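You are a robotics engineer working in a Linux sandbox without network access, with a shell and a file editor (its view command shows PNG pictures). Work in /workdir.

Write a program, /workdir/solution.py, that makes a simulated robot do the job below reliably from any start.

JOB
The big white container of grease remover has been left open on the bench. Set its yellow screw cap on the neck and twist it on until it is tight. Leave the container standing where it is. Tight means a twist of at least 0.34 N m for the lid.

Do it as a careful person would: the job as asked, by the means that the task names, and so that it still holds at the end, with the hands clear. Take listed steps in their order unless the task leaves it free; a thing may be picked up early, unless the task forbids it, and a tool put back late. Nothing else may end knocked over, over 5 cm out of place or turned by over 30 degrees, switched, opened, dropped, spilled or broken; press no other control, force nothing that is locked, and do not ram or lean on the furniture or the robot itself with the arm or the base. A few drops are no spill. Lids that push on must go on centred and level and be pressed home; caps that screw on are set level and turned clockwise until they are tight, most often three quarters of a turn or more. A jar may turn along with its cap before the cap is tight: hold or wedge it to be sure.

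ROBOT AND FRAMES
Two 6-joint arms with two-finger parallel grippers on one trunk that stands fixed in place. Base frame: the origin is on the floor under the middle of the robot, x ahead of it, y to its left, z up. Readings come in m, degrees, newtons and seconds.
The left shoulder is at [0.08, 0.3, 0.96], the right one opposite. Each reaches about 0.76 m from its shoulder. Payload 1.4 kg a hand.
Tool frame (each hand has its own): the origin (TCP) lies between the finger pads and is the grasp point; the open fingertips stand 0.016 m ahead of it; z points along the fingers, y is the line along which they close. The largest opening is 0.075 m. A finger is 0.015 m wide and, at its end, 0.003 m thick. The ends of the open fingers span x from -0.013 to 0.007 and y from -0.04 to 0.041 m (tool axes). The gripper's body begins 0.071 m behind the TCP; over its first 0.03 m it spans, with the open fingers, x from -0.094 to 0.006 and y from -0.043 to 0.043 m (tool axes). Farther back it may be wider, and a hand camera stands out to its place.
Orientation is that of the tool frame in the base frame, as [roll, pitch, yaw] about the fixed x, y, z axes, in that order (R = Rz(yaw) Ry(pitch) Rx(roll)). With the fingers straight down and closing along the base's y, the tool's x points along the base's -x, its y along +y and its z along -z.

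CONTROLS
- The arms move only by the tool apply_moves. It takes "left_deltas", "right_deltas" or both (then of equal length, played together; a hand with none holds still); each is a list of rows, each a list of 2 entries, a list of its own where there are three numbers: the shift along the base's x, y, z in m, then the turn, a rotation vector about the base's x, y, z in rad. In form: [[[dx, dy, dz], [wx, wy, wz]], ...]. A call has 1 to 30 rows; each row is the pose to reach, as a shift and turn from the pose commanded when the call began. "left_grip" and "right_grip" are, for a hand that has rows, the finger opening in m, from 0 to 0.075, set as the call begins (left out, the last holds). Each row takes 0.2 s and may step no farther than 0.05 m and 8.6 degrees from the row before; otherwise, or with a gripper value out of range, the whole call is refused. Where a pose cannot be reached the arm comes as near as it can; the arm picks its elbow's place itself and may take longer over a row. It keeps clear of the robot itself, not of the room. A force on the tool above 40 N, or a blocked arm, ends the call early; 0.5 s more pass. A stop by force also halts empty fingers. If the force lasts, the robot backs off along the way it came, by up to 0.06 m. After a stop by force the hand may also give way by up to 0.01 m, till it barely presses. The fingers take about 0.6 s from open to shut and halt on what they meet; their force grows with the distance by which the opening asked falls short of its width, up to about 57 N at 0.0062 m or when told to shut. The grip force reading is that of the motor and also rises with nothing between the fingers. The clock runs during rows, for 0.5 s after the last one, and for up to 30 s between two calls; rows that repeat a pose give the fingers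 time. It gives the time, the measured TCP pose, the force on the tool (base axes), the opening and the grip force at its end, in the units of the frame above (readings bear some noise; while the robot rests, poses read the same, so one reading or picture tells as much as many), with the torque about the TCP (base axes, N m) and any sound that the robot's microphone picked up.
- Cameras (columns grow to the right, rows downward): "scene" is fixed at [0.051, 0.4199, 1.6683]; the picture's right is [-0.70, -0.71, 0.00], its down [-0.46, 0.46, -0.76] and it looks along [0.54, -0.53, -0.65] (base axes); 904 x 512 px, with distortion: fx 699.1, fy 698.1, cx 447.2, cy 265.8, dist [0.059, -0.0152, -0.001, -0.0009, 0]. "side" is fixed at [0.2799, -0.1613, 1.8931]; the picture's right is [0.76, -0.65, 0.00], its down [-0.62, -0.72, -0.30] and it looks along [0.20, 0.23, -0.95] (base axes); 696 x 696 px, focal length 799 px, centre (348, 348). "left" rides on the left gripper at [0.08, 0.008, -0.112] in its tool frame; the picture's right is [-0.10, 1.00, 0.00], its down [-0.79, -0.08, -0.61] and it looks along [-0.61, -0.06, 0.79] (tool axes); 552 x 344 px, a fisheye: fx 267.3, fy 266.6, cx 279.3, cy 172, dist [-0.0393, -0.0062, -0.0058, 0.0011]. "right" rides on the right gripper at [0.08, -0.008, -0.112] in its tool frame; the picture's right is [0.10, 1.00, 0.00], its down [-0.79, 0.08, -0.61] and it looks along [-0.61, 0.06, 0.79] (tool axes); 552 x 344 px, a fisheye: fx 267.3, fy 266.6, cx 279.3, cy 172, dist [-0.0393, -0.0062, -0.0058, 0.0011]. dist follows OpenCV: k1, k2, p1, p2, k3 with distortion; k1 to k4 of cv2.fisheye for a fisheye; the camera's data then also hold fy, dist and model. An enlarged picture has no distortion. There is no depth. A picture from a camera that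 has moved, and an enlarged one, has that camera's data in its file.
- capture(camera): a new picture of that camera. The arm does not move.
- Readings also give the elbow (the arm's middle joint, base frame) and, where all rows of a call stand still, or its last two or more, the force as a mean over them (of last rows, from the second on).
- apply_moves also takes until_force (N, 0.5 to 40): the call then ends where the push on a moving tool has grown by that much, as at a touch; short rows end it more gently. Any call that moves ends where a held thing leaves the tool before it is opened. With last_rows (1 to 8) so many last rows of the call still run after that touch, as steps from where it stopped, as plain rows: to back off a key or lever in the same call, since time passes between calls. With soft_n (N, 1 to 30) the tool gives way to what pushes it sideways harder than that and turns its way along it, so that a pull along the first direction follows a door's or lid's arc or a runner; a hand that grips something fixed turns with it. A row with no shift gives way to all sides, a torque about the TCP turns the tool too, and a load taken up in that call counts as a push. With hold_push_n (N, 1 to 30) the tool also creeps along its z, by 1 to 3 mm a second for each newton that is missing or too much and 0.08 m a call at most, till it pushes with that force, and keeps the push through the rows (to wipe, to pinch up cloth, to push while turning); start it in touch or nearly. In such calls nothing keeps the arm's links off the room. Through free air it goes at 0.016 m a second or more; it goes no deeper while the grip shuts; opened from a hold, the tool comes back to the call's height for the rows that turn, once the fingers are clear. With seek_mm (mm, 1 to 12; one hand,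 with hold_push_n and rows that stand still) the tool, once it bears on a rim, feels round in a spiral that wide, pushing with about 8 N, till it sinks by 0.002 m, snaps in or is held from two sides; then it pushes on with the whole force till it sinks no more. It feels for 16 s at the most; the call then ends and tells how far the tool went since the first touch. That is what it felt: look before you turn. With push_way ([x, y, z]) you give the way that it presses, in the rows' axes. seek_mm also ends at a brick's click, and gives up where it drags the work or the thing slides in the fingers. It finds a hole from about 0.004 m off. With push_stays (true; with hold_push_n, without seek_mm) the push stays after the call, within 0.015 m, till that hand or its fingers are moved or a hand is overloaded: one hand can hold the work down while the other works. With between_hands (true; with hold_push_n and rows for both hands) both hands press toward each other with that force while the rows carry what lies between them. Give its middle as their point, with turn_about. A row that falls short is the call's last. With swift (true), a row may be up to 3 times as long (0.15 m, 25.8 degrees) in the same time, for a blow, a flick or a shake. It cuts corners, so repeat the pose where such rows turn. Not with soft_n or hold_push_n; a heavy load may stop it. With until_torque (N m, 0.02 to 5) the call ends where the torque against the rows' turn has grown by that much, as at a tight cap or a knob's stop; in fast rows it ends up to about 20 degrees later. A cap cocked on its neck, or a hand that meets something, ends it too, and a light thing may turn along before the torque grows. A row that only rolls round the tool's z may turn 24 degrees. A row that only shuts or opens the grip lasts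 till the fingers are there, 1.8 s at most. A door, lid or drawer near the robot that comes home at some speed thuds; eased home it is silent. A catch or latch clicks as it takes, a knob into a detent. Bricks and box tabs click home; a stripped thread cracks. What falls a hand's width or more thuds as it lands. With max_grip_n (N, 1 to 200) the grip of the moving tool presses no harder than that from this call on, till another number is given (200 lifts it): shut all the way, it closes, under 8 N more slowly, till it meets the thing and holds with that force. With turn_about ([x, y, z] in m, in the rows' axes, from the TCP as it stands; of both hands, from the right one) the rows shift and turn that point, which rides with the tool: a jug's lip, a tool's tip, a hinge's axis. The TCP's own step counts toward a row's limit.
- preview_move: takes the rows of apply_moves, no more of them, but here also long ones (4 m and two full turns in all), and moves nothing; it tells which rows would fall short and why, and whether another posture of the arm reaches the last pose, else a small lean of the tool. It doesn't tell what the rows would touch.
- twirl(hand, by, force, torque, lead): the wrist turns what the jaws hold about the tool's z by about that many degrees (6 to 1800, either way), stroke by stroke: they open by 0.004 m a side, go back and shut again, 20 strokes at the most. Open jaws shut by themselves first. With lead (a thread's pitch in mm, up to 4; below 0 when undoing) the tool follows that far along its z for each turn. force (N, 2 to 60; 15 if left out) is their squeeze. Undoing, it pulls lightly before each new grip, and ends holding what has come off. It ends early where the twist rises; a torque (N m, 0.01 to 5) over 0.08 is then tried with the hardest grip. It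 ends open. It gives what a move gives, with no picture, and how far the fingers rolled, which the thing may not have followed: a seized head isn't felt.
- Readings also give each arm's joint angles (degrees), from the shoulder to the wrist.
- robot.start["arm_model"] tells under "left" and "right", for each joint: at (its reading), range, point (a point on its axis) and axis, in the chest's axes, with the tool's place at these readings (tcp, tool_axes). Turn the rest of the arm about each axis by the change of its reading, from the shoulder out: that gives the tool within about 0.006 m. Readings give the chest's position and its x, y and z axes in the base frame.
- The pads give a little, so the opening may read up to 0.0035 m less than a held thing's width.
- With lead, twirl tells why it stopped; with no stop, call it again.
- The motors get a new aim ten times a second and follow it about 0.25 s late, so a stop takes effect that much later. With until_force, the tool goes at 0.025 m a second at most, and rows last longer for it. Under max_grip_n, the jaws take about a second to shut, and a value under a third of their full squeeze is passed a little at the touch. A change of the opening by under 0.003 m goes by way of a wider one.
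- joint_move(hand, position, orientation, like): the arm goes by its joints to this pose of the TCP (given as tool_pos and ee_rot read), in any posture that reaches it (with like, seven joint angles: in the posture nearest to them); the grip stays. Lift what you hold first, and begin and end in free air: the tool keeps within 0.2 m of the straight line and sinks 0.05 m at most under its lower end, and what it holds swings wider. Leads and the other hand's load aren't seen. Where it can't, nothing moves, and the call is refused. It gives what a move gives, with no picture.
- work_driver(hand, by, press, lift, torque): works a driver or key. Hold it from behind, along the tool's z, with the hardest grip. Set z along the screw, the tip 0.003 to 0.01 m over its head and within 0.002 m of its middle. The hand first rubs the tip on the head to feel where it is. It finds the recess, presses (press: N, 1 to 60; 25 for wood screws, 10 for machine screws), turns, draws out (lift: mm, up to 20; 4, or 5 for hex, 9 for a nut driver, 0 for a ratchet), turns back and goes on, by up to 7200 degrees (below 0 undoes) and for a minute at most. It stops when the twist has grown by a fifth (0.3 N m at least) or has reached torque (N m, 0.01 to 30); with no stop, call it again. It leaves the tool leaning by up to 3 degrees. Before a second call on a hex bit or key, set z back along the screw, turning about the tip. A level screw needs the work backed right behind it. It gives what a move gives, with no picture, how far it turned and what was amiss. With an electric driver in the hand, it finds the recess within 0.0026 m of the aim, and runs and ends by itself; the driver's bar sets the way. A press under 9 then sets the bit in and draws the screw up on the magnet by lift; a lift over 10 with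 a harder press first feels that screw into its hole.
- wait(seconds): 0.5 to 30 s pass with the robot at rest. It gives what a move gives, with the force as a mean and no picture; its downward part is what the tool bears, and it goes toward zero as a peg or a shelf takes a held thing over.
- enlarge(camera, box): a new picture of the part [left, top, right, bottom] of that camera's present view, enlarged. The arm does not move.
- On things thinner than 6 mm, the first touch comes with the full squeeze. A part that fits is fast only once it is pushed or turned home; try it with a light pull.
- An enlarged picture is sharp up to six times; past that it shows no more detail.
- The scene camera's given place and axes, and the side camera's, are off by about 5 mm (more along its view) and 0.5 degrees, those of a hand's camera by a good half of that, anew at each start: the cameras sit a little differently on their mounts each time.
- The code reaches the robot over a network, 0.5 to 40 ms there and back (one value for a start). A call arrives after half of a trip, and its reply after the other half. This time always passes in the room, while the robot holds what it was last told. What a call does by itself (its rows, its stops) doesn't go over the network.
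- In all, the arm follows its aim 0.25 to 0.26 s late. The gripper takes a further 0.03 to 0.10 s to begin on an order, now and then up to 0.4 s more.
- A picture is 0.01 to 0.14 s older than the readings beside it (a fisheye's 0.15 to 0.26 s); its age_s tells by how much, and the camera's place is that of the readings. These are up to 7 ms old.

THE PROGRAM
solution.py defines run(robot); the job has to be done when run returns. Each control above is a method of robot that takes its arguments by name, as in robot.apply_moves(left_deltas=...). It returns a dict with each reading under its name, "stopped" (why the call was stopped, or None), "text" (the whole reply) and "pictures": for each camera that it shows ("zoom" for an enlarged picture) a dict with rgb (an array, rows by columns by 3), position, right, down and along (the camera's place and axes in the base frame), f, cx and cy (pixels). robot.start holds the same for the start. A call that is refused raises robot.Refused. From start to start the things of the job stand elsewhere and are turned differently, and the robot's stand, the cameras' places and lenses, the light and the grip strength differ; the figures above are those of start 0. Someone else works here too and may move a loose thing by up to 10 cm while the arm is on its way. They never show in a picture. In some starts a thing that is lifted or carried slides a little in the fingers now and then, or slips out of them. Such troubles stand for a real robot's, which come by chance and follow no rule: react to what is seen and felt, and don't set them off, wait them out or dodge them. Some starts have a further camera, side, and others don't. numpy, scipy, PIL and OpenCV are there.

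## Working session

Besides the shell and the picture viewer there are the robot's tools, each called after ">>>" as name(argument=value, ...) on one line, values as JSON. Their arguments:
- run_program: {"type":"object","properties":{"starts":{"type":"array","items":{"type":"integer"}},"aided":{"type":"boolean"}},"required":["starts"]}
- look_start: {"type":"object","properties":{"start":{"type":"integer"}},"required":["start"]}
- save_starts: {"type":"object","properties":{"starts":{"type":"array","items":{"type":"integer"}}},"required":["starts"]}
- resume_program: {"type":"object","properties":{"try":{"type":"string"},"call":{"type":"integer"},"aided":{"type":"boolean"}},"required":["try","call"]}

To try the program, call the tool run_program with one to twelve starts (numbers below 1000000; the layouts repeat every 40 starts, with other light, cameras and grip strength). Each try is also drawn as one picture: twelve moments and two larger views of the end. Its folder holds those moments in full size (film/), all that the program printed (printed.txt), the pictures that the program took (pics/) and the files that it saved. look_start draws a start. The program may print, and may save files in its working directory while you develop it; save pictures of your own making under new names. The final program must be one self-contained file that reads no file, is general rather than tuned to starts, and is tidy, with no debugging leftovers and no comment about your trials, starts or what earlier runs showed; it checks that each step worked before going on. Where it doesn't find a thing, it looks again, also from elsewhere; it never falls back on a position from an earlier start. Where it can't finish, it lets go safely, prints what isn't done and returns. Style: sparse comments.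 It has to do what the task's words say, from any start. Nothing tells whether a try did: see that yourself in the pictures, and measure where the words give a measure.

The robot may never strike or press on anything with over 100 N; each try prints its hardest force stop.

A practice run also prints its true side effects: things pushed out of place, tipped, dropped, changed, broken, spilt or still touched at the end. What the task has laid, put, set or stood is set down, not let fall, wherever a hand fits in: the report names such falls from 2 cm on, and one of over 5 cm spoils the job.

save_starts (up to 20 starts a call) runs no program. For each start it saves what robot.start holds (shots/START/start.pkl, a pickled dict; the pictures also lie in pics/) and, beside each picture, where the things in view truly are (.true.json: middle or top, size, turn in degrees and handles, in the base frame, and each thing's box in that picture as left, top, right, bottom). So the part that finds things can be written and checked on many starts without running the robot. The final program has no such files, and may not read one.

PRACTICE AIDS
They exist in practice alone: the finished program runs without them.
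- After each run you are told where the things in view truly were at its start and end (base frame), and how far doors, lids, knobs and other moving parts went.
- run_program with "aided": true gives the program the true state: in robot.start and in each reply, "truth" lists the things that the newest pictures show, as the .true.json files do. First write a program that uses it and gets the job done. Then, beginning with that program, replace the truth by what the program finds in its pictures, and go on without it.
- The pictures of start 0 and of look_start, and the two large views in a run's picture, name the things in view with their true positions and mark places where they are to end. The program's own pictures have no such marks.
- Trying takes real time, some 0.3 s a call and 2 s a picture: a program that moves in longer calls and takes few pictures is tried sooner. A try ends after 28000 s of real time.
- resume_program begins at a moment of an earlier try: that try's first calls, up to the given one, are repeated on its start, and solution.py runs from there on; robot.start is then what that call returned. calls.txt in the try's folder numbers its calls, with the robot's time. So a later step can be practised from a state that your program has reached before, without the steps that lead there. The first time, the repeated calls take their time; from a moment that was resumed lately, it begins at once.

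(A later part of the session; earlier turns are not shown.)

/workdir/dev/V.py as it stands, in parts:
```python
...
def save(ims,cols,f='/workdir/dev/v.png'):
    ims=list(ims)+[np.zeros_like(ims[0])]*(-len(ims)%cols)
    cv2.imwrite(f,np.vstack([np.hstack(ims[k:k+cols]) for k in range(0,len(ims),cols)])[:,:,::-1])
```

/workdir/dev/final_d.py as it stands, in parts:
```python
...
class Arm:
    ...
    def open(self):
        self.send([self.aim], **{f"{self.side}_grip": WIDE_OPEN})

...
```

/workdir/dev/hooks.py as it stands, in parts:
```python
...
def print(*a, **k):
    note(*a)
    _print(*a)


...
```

```bash
cd /workdir; cmp solution.py dev/final_d.py && echo same; ls runs/049_start944428 runs/049_start944428/pics runs/049_start944428/film; cat runs/049_start944428/printed.txt | tail -40
```

```text
same
runs/049_start944428:
calls.txt
film
film.png
pics
printed.txt
solution.py

runs/049_start944428/film:
00_0s.png
01_20s.png
02_38s.png
03_59s.png
04_85s.png
05_102s.png
06_127s.png
07_151s.png
08_189s.png
09_236s.png
10_277s.png
11_319s.png

runs/049_start944428/pics:
000_left.json
000_left.png
000_right.json
000_right.png
000_scene.json
000_scene.png
000_side.json
000_side.png
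001_side.json
001_side.png
002_scene.json
002_scene.png
003_zoom.json
003_zoom.png
004_zoom.json
004_zoom.png
007_side.json
007_side.png
009_zoom.json
009_zoom.png
010_side.json
010_side.png
011_right.json
011_right.png
012_zoom.json
012_zoom.png
016_right.json
016_right.png
017_zoom.json
017_zoom.png
024_right.json
024_right.png
025_zoom.json
025_zoom.png
026_side.json
026_side.png
027_zoom.json
027_zoom.png
031_right.json
031_right.png
032_zoom.json
032_zoom.png
040_side.json
040_side.png
041_scene.json
041_scene.png
043_zoom.json
043_zoom.png
044_zoom.json
044_zoom.png
049_side.json
049_side.png
051_zoom.json
051_zoom.png
052_right.json
052_right.png
053_zoom.json
053_zoom.png
054_zoom.json
054_zoom.png
057_side.json
057_side.png
059_zoom.json
059_zoom.png
060_side.json
060_side.png
061_left.json
061_left.png
062_zoom.json
062_zoom.png
066_left.json
066_left.png
067_zoom.json
067_zoom.png
074_left.json
074_left.png
075_zoom.json
075_zoom.png
076_side.json
076_side.png
077_zoom.json
077_zoom.png
081_left.json
081_left.png
082_zoom.json
082_zoom.png
083_zoom.json
083_zoom.png
084_zoom.json
084_zoom.png
085_zoom.json
085_zoom.png
086_zoom.json
086_zoom.png
090_zoom.json
090_zoom.png
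091_zoom.json
091_zoom.png
092_zoom.json
092_zoom.png
095_zoom.json
095_zoom.png
096_zoom.json
096_zoom.png
097_zoom.json
097_zoom.png
101_zoom.json
101_zoom.png
102_zoom.json
102_zoom.png
103_zoom.json
103_zoom.png
106_zoom.json
106_zoom.png
107_zoom.json
107_zoom.png
108_zoom.json
108_zoom.png
112_zoom.json
112_zoom.png
113_zoom.json
113_zoom.png
114_zoom.json
114_zoom.png
118_zoom.json
118_zoom.png
119_zoom.json
119_zoom.png
120_zoom.json
120_zoom.png
123_zoom.json
123_zoom.png
124_zoom.json
124_zoom.png
125_zoom.json
125_zoom.png
131_left.json
131_left.png
132_zoom.json
132_zoom.png
136_left.json
136_left.png
137_zoom.json
137_zoom.png
149_left.json
149_left.png
150_zoom.json
150_zoom.png
153_left.json
153_left.png
154_zoom.json
154_zoom.png
175_left.json
175_left.png
176_zoom.json
176_zoom.png
180_left.json
180_left.png
181_zoom.json
181_zoom.png
203_left.json
203_left.png
204_zoom.json
204_zoom.png
208_left.json
208_left.png
209_zoom.json
209_zoom.png
229_left.json
229_left.png
230_zoom.json
230_zoom.png
233_left.json
233_left.png
234_zoom.json
234_zoom.png
258_left.json
258_left.png
259_zoom.json
259_zoom.png
263_left.json
263_left.png
264_zoom.json
264_zoom.png
283_left.json
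283_left.png
284_zoom.json
284_zoom.png
288_left.json
288_left.png
289_zoom.json
289_zoom.png
316_side.json
316_side.png
317_scene.json
317_scene.png
Done: the cap is on the container, tightened to about 0.47 N m.
```

View /workdir/runs/049_start944428/film.png

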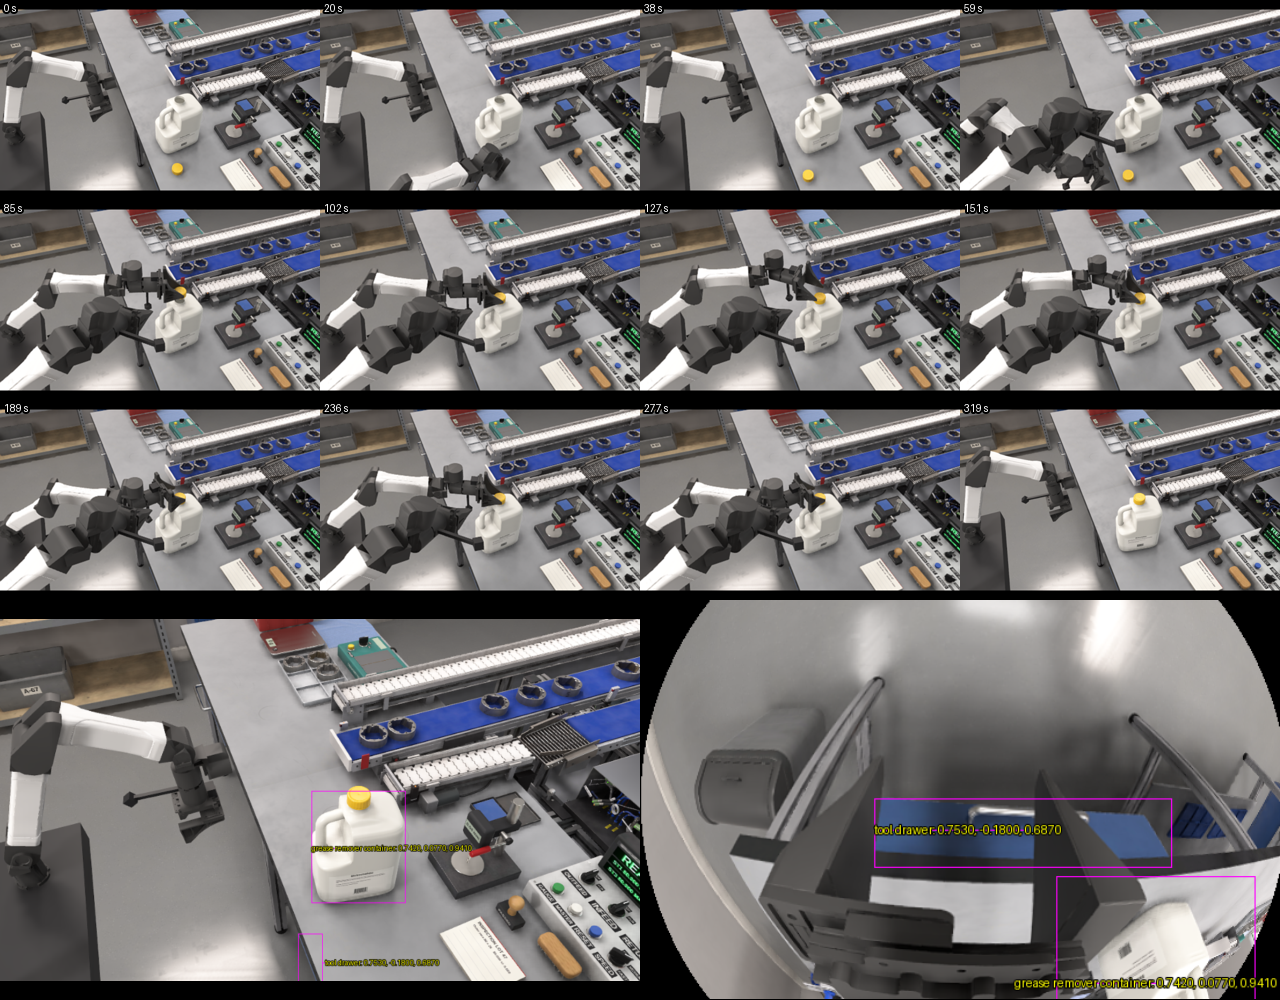

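View /workdir/runs/049_start944428/pics/316_side.png

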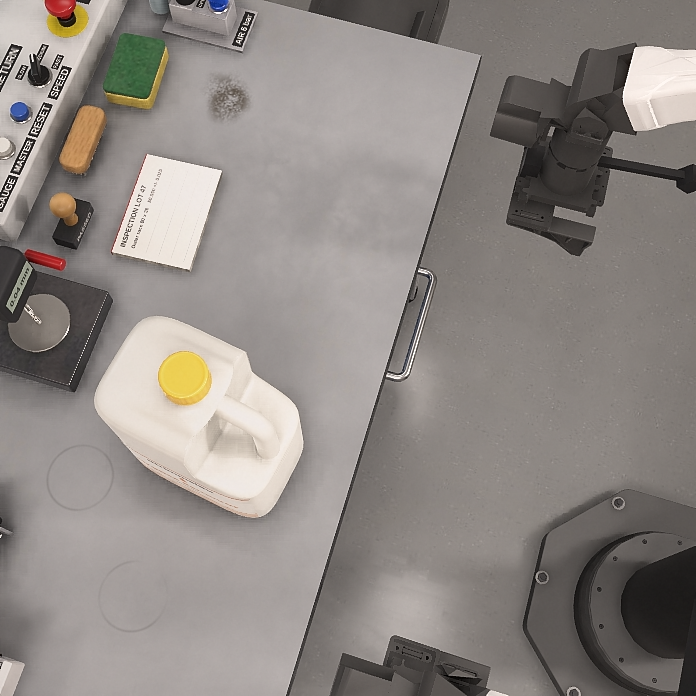

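View /workdir/runs/049_start944428/pics/317_scene.png

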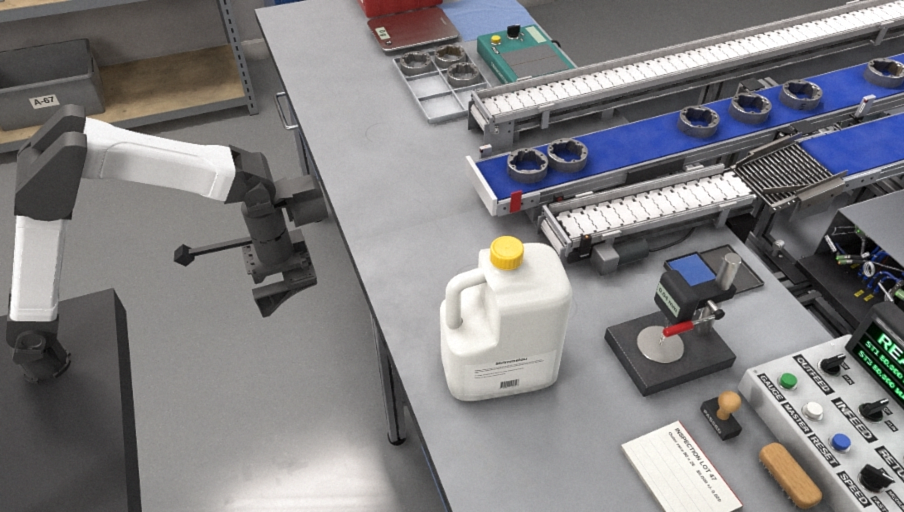

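```bash
cd /workdir; python - <<'E'
import glob, numpy as np, cv2
from PIL import Image, ImageDraw
tiles=[]
for d in sorted(glob.glob('runs/049_start*')):
    f=sorted(glob.glob(d+'/pics/*_scene.png'))[-1]
    im=np.array(Image.open(f).convert('RGB'))
    tiles.append((d.split('start')[-1],f,im))
    print(d, f, open(d+'/printed.txt').read().strip())
W,H=452,256
M=Image.new('RGB',(W*3,H*4))
for i,(n,f,im) in enumerate(tiles):
    t=Image.fromarray(im).resize((W,H),Image.LANCZOS)
    ImageDraw.Draw(t).text((4,4),n,fill=(255,0,0))
    M.paste(t,((i%3)*W,(i//3)*H))
M.save('dev/ends_049.png')
E
```

```text
runs/049_start199218 runs/049_start199218/pics/304_scene.png Done: the cap is on the container, tightened to about 0.49 N m.
runs/049_start288804 runs/049_start288804/pics/287_scene.png Done: the cap is on the container, tightened to about 0.44 N m.
runs/049_start377423 runs/049_start377423/pics/284_scene.png Done: the cap is on the container, tightened to about 0.48 N m.
runs/049_start412717 runs/049_start412717/pics/291_scene.png Done: the cap is on the container, tightened to about 0.52 N m.
runs/049_start420439 runs/049_start420439/pics/276_scene.png Done: the cap is on the container, tightened to about 0.49 N m.
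runs/049_start455625 runs/049_start455625/pics/269_scene.png Done: the cap is on the container, tightened to about 0.51 N m.
runs/049_start563116 runs/049_start563116/pics/285_scene.png Done: the cap is on the container, tightened to about 0.44 N m.
runs/049_start611220 runs/049_start611220/pics/289_scene.png Done: the cap is on the container, tightened to about 0.51 N m.
runs/049_start700435 runs/049_start700435/pics/278_scene.png Done: the cap is on the container, tightened to about 0.45 N m.
runs/049_start833316 runs/049_start833316/pics/275_scene.png Done: the cap is on the container, tightened to about 0.48 N m.
runs/049_start858798 runs/049_start858798/pics/300_scene.png Done: the cap is on the container, tightened to about 0.46 N m.
runs/049_start944428 runs/049_start944428/pics/317_scene.png Done: the cap is on the container, tightened to about 0.47 N m.
```

View /workdir/dev/ends_049.png

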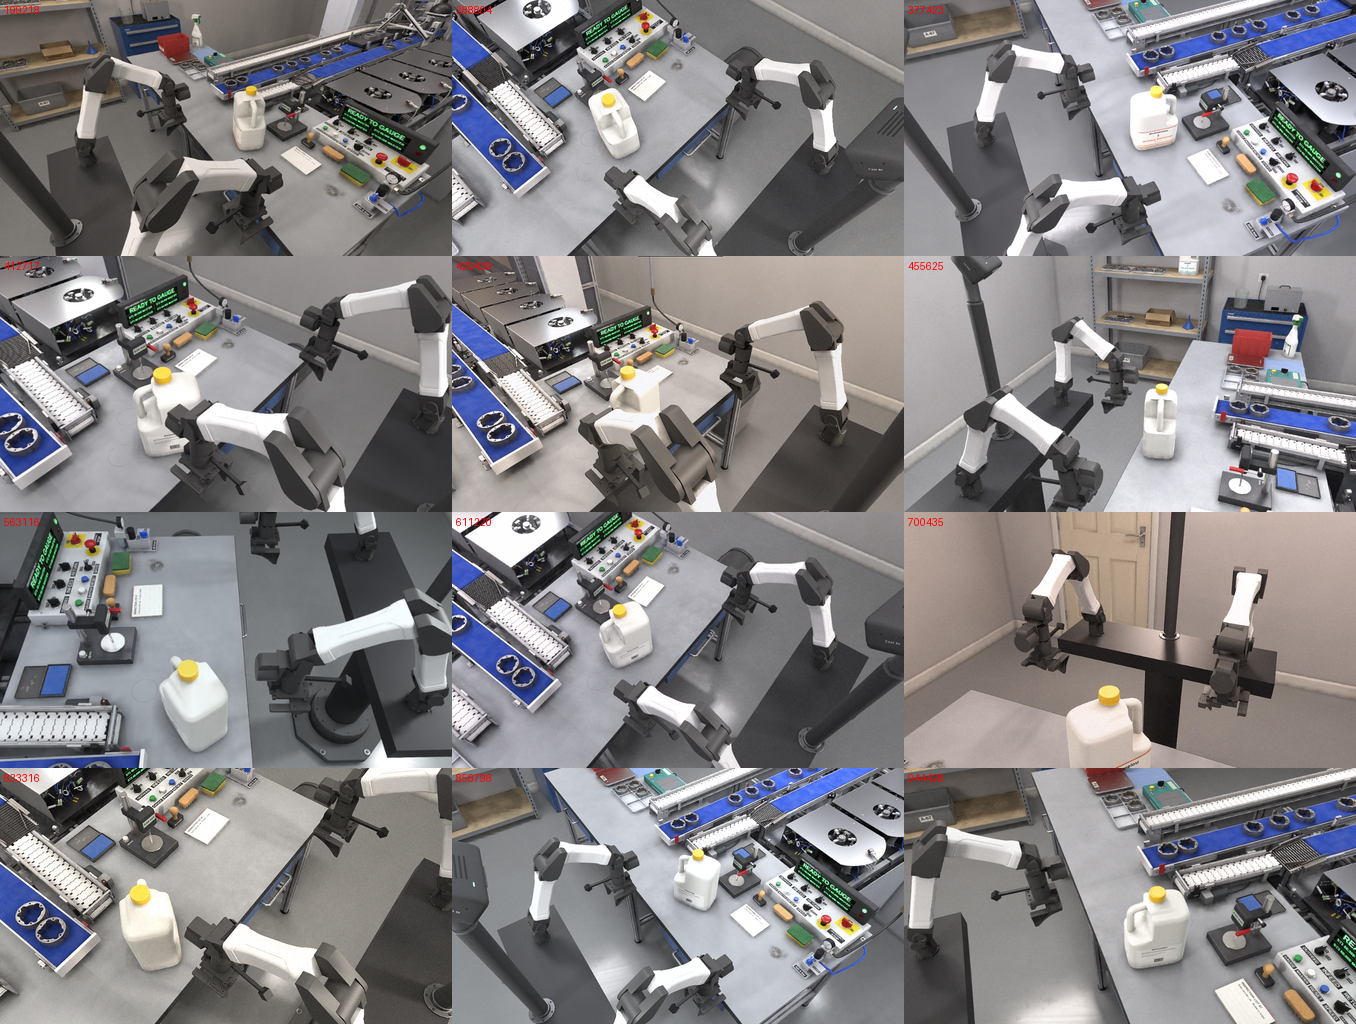

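```bash
cd /workdir; grep -nE "open\(|np\.load|imread|imwrite|pickle|truth|DEV|\.save\(" solution.py; grep -n "#" solution.py | head -80; python -m py_compile solution.py && echo ok
```

```text
788:    def open(self):
1319:                arm.open()
1349:        arm.open()
1420:            arm.open()
1449:            arm.open()
1456:            arm.open()
1556:                    arm.open()
24:CAP_ON_THREAD = 0.023  # the cap's middle above the mouth where it first meets the thread
25:CAP_SEATED = 0.007  # and where it has slid down over it
270:        seen &= dark | (((uv - np.roll(uv, len(uv) // 2, 0)) * normals).sum(1) > 1.5 * steps[-1])  # else the two edges mix
560:STIFFNESS = np.array([80.0, 80.0, 80.0, 10.0, 10.0, 10.0])  # N m per radian
561:# Balls (x, y, z, radius in the tool frame) round the open fingers, the camera and the gripper's body.
588:        self.safe_range[2, 0] = np.radians(32)  # a straighter elbow makes the arm jump
593:        self.offset = np.zeros(6)  # true joint angles less those read
594:        self.bias = np.radians([0, 0.1, 0.08, 0.03, 0, 0])  # angles read less those aimed at
596:        self.effort = np.zeros(2)  # the downward push and the clockwise twist that the aim provides for
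896:CAP_AHEAD = 0.004  # of the TCP, when gripped
1069:    if eyes:  # lines of sight that cross well give the depth
1084:RAISED = np.radians([[10, 0, 42, 68, 75, -105], [-5, 0, 42, 78, 55, 108]])  # the hand's camera high over the bench
1257:        if len(clear) < len(views):  # a blocked view only adds stray edges
1262:AIMED_TWIST = TIGHT + 0.1  # allows for the readings' friction
1263:PRESS = 4.8  # N; keeps the container from turning along
1276:        self.strained = 0.0  # degrees turned since the twist began to rise
1345:        except Setback:  # an arm that trails its aim too far is stopped as blocked
1375:        self.busy, self.hold = None, None  # the arm that is at the cap, and its hold while it carries it
1535:        except Setback:  # high over the neck, more cameras see it
ok
```

>>> run_program(starts=[744920,885681,762322,744203,921885,400886,394007,822968,775569,977570,956731,396012])

```text
start 744920: the program ran to its end; ended at 294 s after 241 calls; force stops 0; side effects: none; picture: runs/050_start744920/film.png
truly, at the start (base frame, m): grease remover container middle [0.601, 0.112, 0.941], turned 92.0 degrees; lid middle [0.58, -0.046, 0.811], turned -90.0 degrees; tool drawer middle [0.653, -0.18, 0.687], slid to 0.0 (shut 0.0, open 0.36); inspection pad middle [0.812, -0.2, 0.804], turned -87.0 degrees
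truly, at the end (base frame, m): grease remover container middle [0.603, 0.113, 0.941], turned 88.0 degrees; tool drawer middle [0.653, -0.18, 0.687], slid to 0.0 (shut 0.0, open 0.36); lid middle [0.603, 0.113, 1.076], turned -22.0 degrees; inspection pad middle [0.812, -0.2, 0.804], turned -87.0 degrees
truly, parts that move: tool drawer slides from 0 (shut) to 360 (open) mm: 0 at the start, 0 to 0 on the way, 0 at the end; height gauge lever turns from 0 (shut) to 60 (open) degrees: -0 at the start, -0 to -0 on the way, -0 at the end; gauge platen slides from 0 (shut) to 55 (open) mm: -0 at the start, -0 to -0 on the way, -0 at the end; height gauge zero button slides from 0 (shut) to 4 (open) mm: -0 at the start, -0 to -0 on the way, -0 at the end
Done: the cap is on the container, tightened to about 0.46 N m.

start 885681: the program ran to its end; ended at 292 s after 241 calls; force stops 0; side effects: none; picture: runs/050_start885681/film.png
truly, at the start (base frame, m): grease remover container middle [0.672, 0.284, 0.941], turned 116.0 degrees; lid middle [0.63, 0.13, 0.811], turned -90.0 degrees; tool drawer middle [0.703, -0.08, 0.687], slid to 0.0 (shut 0.0, open 0.36)
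truly, at the end (base frame, m): grease remover container middle [0.674, 0.286, 0.941], turned 113.0 degrees; lid middle [0.674, 0.286, 1.076], turned -23.0 degrees; tool drawer middle [0.703, -0.08, 0.687], slid to 0.0 (shut 0.0, open 0.36)
truly, parts that move: tool drawer slides from 0 (shut) to 360 (open) mm: 0 at the start, 0 to 0 on the way, 0 at the end; height gauge lever turns from 0 (shut) to 60 (open) degrees: -0 at the start, -0 to -0 on the way, -0 at the end; gauge platen slides from 0 (shut) to 55 (open) mm: -0 at the start, -0 to -0 on the way, -0 at the end; height gauge zero button slides from 0 (shut) to 4 (open) mm: -0 at the start, -0 to -0 on the way, -0 at the end; air valve turns from 0 (shut) to 90 (open) degrees: 0 at the start, 0 to 0 on the way, 0 at the end
Done: the cap is on the container, tightened to about 0.44 N m.

start 762322: the program ran to its end; ended at 259 s after 217 calls; force stops 0; side effects: none; picture: runs/050_start762322/film.png
truly, at the start (base frame, m): grease remover container middle [0.695, 0.095, 0.941], turned -58.0 degrees; lid middle [0.619, -0.14, 0.811], turned -90.0 degrees; tool drawer middle [0.753, -0.18, 0.687], slid to 0.0 (shut 0.0, open 0.36)
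truly, at the end (base frame, m): grease remover container middle [0.696, 0.096, 0.941], turned -60.0 degrees; lid middle [0.696, 0.096, 1.076], turned 21.0 degrees; tool drawer middle [0.753, -0.18, 0.687], slid to 0.0 (shut 0.0, open 0.36)
truly, parts that move: tool drawer slides from 0 (shut) to 360 (open) mm: 0 at the start, 0 to 0 on the way, 0 at the end; height gauge lever turns from 0 (shut) to 60 (open) degrees: -0 at the start, -0 to -0 on the way, -0 at the end; gauge platen slides from 0 (shut) to 55 (open) mm: -0 at the start, -0 to -0 on the way, -0 at the end
Done: the cap is on the container, tightened to about 0.49 N m.

start 744203: the program ran to its end; ended at 309 s after 262 calls; force stops 0; side effects: none; picture: runs/050_start744203/film.png
truly, at the start (base frame, m): grease remover container middle [0.702, 0.258, 0.941], turned 83.0 degrees; lid middle [0.58, 0.051, 0.811], turned -90.0 degrees; tool drawer middle [0.653, -0.18, 0.687], slid to 0.0 (shut 0.0, open 0.36); inspection pad middle [0.812, -0.2, 0.804], turned -87.0 degrees
truly, at the end (base frame, m): grease remover container middle [0.702, 0.258, 0.941], turned 80.0 degrees; tool drawer middle [0.653, -0.18, 0.687], slid to 0.0 (shut 0.0, open 0.36); lid middle [0.702, 0.258, 1.076], turned 28.0 degrees; inspection pad middle [0.812, -0.2, 0.804], turned -87.0 degrees
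truly, parts that move: tool drawer slides from 0 (shut) to 360 (open) mm: 0 at the start, 0 to 0 on the way, 0 at the end; height gauge lever turns from 0 (shut) to 60 (open) degrees: -0 at the start, -0 to -0 on the way, -0 at the end; gauge platen slides from 0 (shut) to 55 (open) mm: -0 at the start, -0 to -0 on the way, -0 at the end; height gauge zero button slides from 0 (shut) to 4 (open) mm: -0 at the start, -0 to -0 on the way, -0 at the end; gauge start button slides from 0 (shut) to 4 (open) mm: -0 at the start, -0 to -0 on the way, -0 at the end; mastering button slides from 0 (shut) to 4 (open) mm: -0 at the start, -0 to -0 on the way, -0 at the end; air valve turns from 0 (shut) to 90 (open) degrees: 0 at the start, 0 to 0 on the way, 0 at the end; reset button slides from 0 (shut) to 4 (open) mm: -0 at the start, -0 to -0 on the way, -0 at the end
Done: the cap is on the container, tightened to about 0.45 N m.

start 921885: the program ran to its end; ended at 334 s after 278 calls; force stops 0; side effects: none; picture: runs/050_start921885/film.png
truly, at the start (base frame, m): grease remover container middle [0.754, 0.102, 0.941], turned 78.0 degrees; lid middle [0.63, 0.033, 0.811], turned -90.0 degrees; tool drawer middle [0.703, -0.13, 0.687], slid to 0.0 (shut 0.0, open 0.36)
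truly, at the end (base frame, m): grease remover container middle [0.754, 0.102, 0.941], turned 73.0 degrees; tool drawer middle [0.703, -0.13, 0.687], slid to 0.0 (shut 0.0, open 0.36); lid middle [0.754, 0.102, 1.076], turned 9.0 degrees
truly, parts that move: tool drawer slides from 0 (shut) to 360 (open) mm: 0 at the start, 0 to 0 on the way, 0 at the end; height gauge lever turns from 0 (shut) to 60 (open) degrees: -0 at the start, -0 to -0 on the way, -0 at the end; gauge platen slides from 0 (shut) to 55 (open) mm: -0 at the start, -0 to -0 on the way, -0 at the end; height gauge zero button slides from 0 (shut) to 4 (open) mm: -0 at the start, -0 to -0 on the way, -0 at the end; air valve turns from 0 (shut) to 90 (open) degrees: 0 at the start, 0 to 0 on the way, 0 at the end; gauge start button slides from 0 (shut) to 4 (open) mm: -0 at the start, -0 to -0 on the way, -0 at the end
Done: the cap is on the container, tightened to about 0.50 N m.

start 400886: the program ran to its end; ended at 342 s after 301 calls; force stops 0; side effects: none; picture: runs/050_start400886/film.png
truly, at the start (base frame, m): grease remover container middle [0.64, 0.129, 0.941], turned -160.0 degrees; lid middle [0.661, -0.09, 0.811], turned -90.0 degrees; tool drawer middle [0.653, -0.13, 0.687], slid to 0.0 (shut 0.0, open 0.36); inspection pad middle [0.812, -0.15, 0.804], turned -87.0 degrees
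truly, at the end (base frame, m): grease remover container middle [0.643, 0.138, 0.941], turned 178.0 degrees; lid middle [0.643, 0.138, 1.076], turned 9.0 degrees; tool drawer middle [0.653, -0.13, 0.687], slid to 0.0 (shut 0.0, open 0.36); inspection pad middle [0.812, -0.15, 0.804], turned -87.0 degrees
truly, parts that move: tool drawer slides from 0 (shut) to 360 (open) mm: 0 at the start, 0 to 0 on the way, 0 at the end; height gauge lever turns from 0 (shut) to 60 (open) degrees: -0 at the start, -0 to -0 on the way, -0 at the end; gauge platen slides from 0 (shut) to 55 (open) mm: -0 at the start, -0 to -0 on the way, -0 at the end; air valve turns from 0 (shut) to 90 (open) degrees: 0 at the start, 0 to 0 on the way, 0 at the end; gauge start button slides from 0 (shut) to 4 (open) mm: -0 at the start, -0 to -0 on the way, -0 at the end; mastering button slides from 0 (shut) to 4 (open) mm: -0 at the start, -0 to -0 on the way, -0 at the end; reset button slides from 0 (shut) to 4 (open) mm: -0 at the start, -0 to -0 on the way, -0 at the end; height gauge zero button slides from 0 (shut) to 4 (open) mm: -0 at the start, -0 to -0 on the way, -0 at the end
Giving up: the cap does not take the full twist.
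Not done: the cap is on the neck but not tight.

start 394007: the program ran to its end; ended at 292 s after 247 calls; force stops 0; side effects: none; picture: runs/050_start394007/film.png
truly, at the start (base frame, m): grease remover container middle [0.641, -0.022, 0.941], turned 16.0 degrees; lid middle [0.58, -0.18, 0.811], turned -90.0 degrees; tool drawer middle [0.653, -0.18, 0.687], slid to 0.0 (shut 0.0, open 0.36); inspection pad middle [0.812, -0.2, 0.804], turned -87.0 degrees
truly, at the end (base frame, m): grease remover container middle [0.639, -0.029, 0.941], turned 7.0 degrees; tool drawer middle [0.653, -0.18, 0.687], slid to 0.0 (shut 0.0, open 0.36); lid middle [0.639, -0.029, 1.076], turned 40.0 degrees; inspection pad middle [0.812, -0.2, 0.804], turned -87.0 degrees
truly, parts that move: tool drawer slides from 0 (shut) to 360 (open) mm: 0 at the start, 0 to 0 on the way, 0 at the end; height gauge lever turns from 0 (shut) to 60 (open) degrees: -0 at the start, -0 to -0 on the way, -0 at the end; air valve turns from 0 (shut) to 90 (open) degrees: 0 at the start, 0 to 0 on the way, 0 at the end; gauge platen slides from 0 (shut) to 55 (open) mm: -0 at the start, -0 to -0 on the way, -0 at the end; height gauge zero button slides from 0 (shut) to 4 (open) mm: -0 at the start, -0 to -0 on the way, -0 at the end
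Done: the cap is on the container, tightened to about 0.46 N m.

start 822968: the program ran to its end; ended at 281 s after 237 calls; force stops 0; side effects: none; picture: runs/050_start822968/film.png
truly, at the start (base frame, m): grease remover container middle [0.601, 0.138, 0.941], turned -62.0 degrees; tool drawer middle [0.653, -0.13, 0.687], slid to 0.0 (shut 0.0, open 0.36); lid middle [0.7, -0.09, 0.811], turned -90.0 degrees; inspection pad middle [0.812, -0.15, 0.804], turned -87.0 degrees
truly, at the end (base frame, m): grease remover container middle [0.6, 0.137, 0.941], turned -63.0 degrees; lid middle [0.6, 0.137, 1.076], turned 34.0 degrees; tool drawer middle [0.653, -0.13, 0.687], slid to 0.0 (shut 0.0, open 0.36); inspection pad middle [0.812, -0.15, 0.804], turned -87.0 degrees
truly, parts that move: tool drawer slides from 0 (shut) to 360 (open) mm: 0 at the start, 0 to 0 on the way, 0 at the end; height gauge lever turns from 0 (shut) to 60 (open) degrees: -0 at the start, -0 to -0 on the way, -0 at the end; gauge platen slides from 0 (shut) to 55 (open) mm: -0 at the start, -0 to -0 on the way, -0 at the end; air valve turns from 0 (shut) to 90 (open) degrees: 0 at the start, 0 to 0 on the way, 0 at the end; gauge start button slides from 0 (shut) to 4 (open) mm: -0 at the start, -0 to -0 on the way, -0 at the end; mastering button slides from 0 (shut) to 4 (open) mm: -0 at the start, -0 to -0 on the way, -0 at the end; reset button slides from 0 (shut) to 4 (open) mm: -0 at the start, -0 to -0 on the way, -0 at the end; height gauge zero button slides from 0 (shut) to 4 (open) mm: -0 at the start, -0 to -0 on the way, -0 at the end
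Done: the cap is on the container, tightened to about 0.45 N m.

start 775569: the program ran to its end; ended at 295 s after 257 calls; force stops 0; side effects: none; picture: runs/050_start775569/film.png
truly, at the start (base frame, m): grease remover container middle [0.63, -0.05, 0.941], turned -132.0 degrees; lid middle [0.63, -0.243, 0.811], turned -90.0 degrees; tool drawer middle [0.703, -0.13, 0.687], slid to 0.0 (shut 0.0, open 0.36)
truly, at the end (base frame, m): grease remover container middle [0.63, -0.048, 0.941], turned -137.0 degrees; lid middle [0.63, -0.048, 1.076], turned 21.0 degrees; tool drawer middle [0.703, -0.13, 0.687], slid to 0.0 (shut 0.0, open 0.36)
truly, parts that move: tool drawer slides from 0 (shut) to 360 (open) mm: 0 at the start, 0 to 0 on the way, 0 at the end; air valve turns from 0 (shut) to 90 (open) degrees: 0 at the start, 0 to 0 on the way, 0 at the end; height gauge lever turns from 0 (shut) to 60 (open) degrees: -0 at the start, -0 to -0 on the way, -0 at the end; gauge platen slides from 0 (shut) to 55 (open) mm: -0 at the start, -0 to -0 on the way, -0 at the end; belt speed dial turns from 0 (shut) to 120 (open) degrees: 60 at the start, 60 to 60 on the way, 60 at the end; reset button slides from 0 (shut) to 4 (open) mm: -0 at the start, -0 to -0 on the way, -0 at the end; mastering button slides from 0 (shut) to 4 (open) mm: -0 at the start, -0 to -0 on the way, -0 at the end
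Done: the cap is on the container, tightened to about 0.49 N m.

start 977570: the program ran to its end; ended at 291 s after 244 calls; force stops 0; side effects: none; picture: runs/050_start977570/film.png
truly, at the start (base frame, m): grease remover container middle [0.695, 0.166, 0.941], turned -140.0 degrees; lid middle [0.63, -0.022, 0.811], turned -90.0 degrees; tool drawer middle [0.703, -0.13, 0.687], slid to 0.0 (shut 0.0, open 0.36)
truly, at the end (base frame, m): grease remover container middle [0.693, 0.168, 0.941], turned -149.0 degrees; lid middle [0.693, 0.168, 1.076], turned 17.0 degrees; tool drawer middle [0.703, -0.13, 0.687], slid to 0.0 (shut 0.0, open 0.36)
truly, parts that move: tool drawer slides from 0 (shut) to 360 (open) mm: 0 at the start, 0 to 0 on the way, 0 at the end; height gauge lever turns from 0 (shut) to 60 (open) degrees: -0 at the start, -0 to -0 on the way, -0 at the end; gauge platen slides from 0 (shut) to 55 (open) mm: -0 at the start, -0 to -0 on the way, -0 at the end; height gauge zero button slides from 0 (shut) to 4 (open) mm: -0 at the start, -0 to -0 on the way, -0 at the end; air valve turns from 0 (shut) to 90 (open) degrees: 0 at the start, 0 to 0 on the way, 0 at the end
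Done: the cap is on the container, tightened to about 0.51 N m.

start 956731: the program ran to its end; ended at 284 s after 239 calls; force stops 0; side effects: none; picture: runs/050_start956731/film.png
truly, at the start (base frame, m): grease remover container middle [0.586, 0.285, 0.941], turned 87.0 degrees; tool drawer middle [0.703, -0.18, 0.687], slid to 0.0 (shut 0.0, open 0.36); lid middle [0.63, 0.057, 0.811], turned -90.0 degrees
truly, at the end (base frame, m): grease remover container middle [0.588, 0.289, 0.941], turned 78.0 degrees; lid middle [0.588, 0.289, 1.076], turned 22.0 degrees; tool drawer middle [0.703, -0.18, 0.687], slid to 0.0 (shut 0.0, open 0.36)
truly, parts that move: tool drawer slides from 0 (shut) to 360 (open) mm: 0 at the start, 0 to 0 on the way, 0 at the end; height gauge lever turns from 0 (shut) to 60 (open) degrees: -0 at the start, -0 to -0 on the way, -0 at the end; gauge platen slides from 0 (shut) to 55 (open) mm: -0 at the start, -0 to -0 on the way, -0 at the end; height gauge zero button slides from 0 (shut) to 4 (open) mm: -0 at the start, -0 to -0 on the way, -0 at the end
Done: the cap is on the container, tightened to about 0.48 N m.

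start 396012: the program ran to its end; ended at 291 s after 251 calls; force stops 0; side effects: none; picture: runs/050_start396012/film.png
truly, at the start (base frame, m): grease remover container middle [0.656, -0.075, 0.941], turned -169.0 degrees; lid middle [0.68, -0.283, 0.811], turned -90.0 degrees; tool drawer middle [0.753, -0.13, 0.687], slid to 0.0 (shut 0.0, open 0.36)
truly, at the end (base frame, m): grease remover container middle [0.655, -0.075, 0.941], turned -178.0 degrees; lid middle [0.655, -0.075, 1.076], turned 18.0 degrees; tool drawer middle [0.753, -0.13, 0.687], slid to 0.0 (shut 0.0, open 0.36)
truly, parts that move: tool drawer slides from 0 (shut) to 360 (open) mm: 0 at the start, 0 to 0 on the way, 0 at the end; air valve turns from 0 (shut) to 90 (open) degrees: 0 at the start, 0 to 0 on the way, 0 at the end; height gauge lever turns from 0 (shut) to 60 (open) degrees: -0 at the start, -0 to -0 on the way, -0 at the end; belt speed dial turns from 0 (shut) to 120 (open) degrees: 60 at the start, 60 to 60 on the way, 60 at the end; gauge platen slides from 0 (shut) to 55 (open) mm: -0 at the start, -0 to -0 on the way, -0 at the end
Done: the cap is on the container, tightened to about 0.47 N m.
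```

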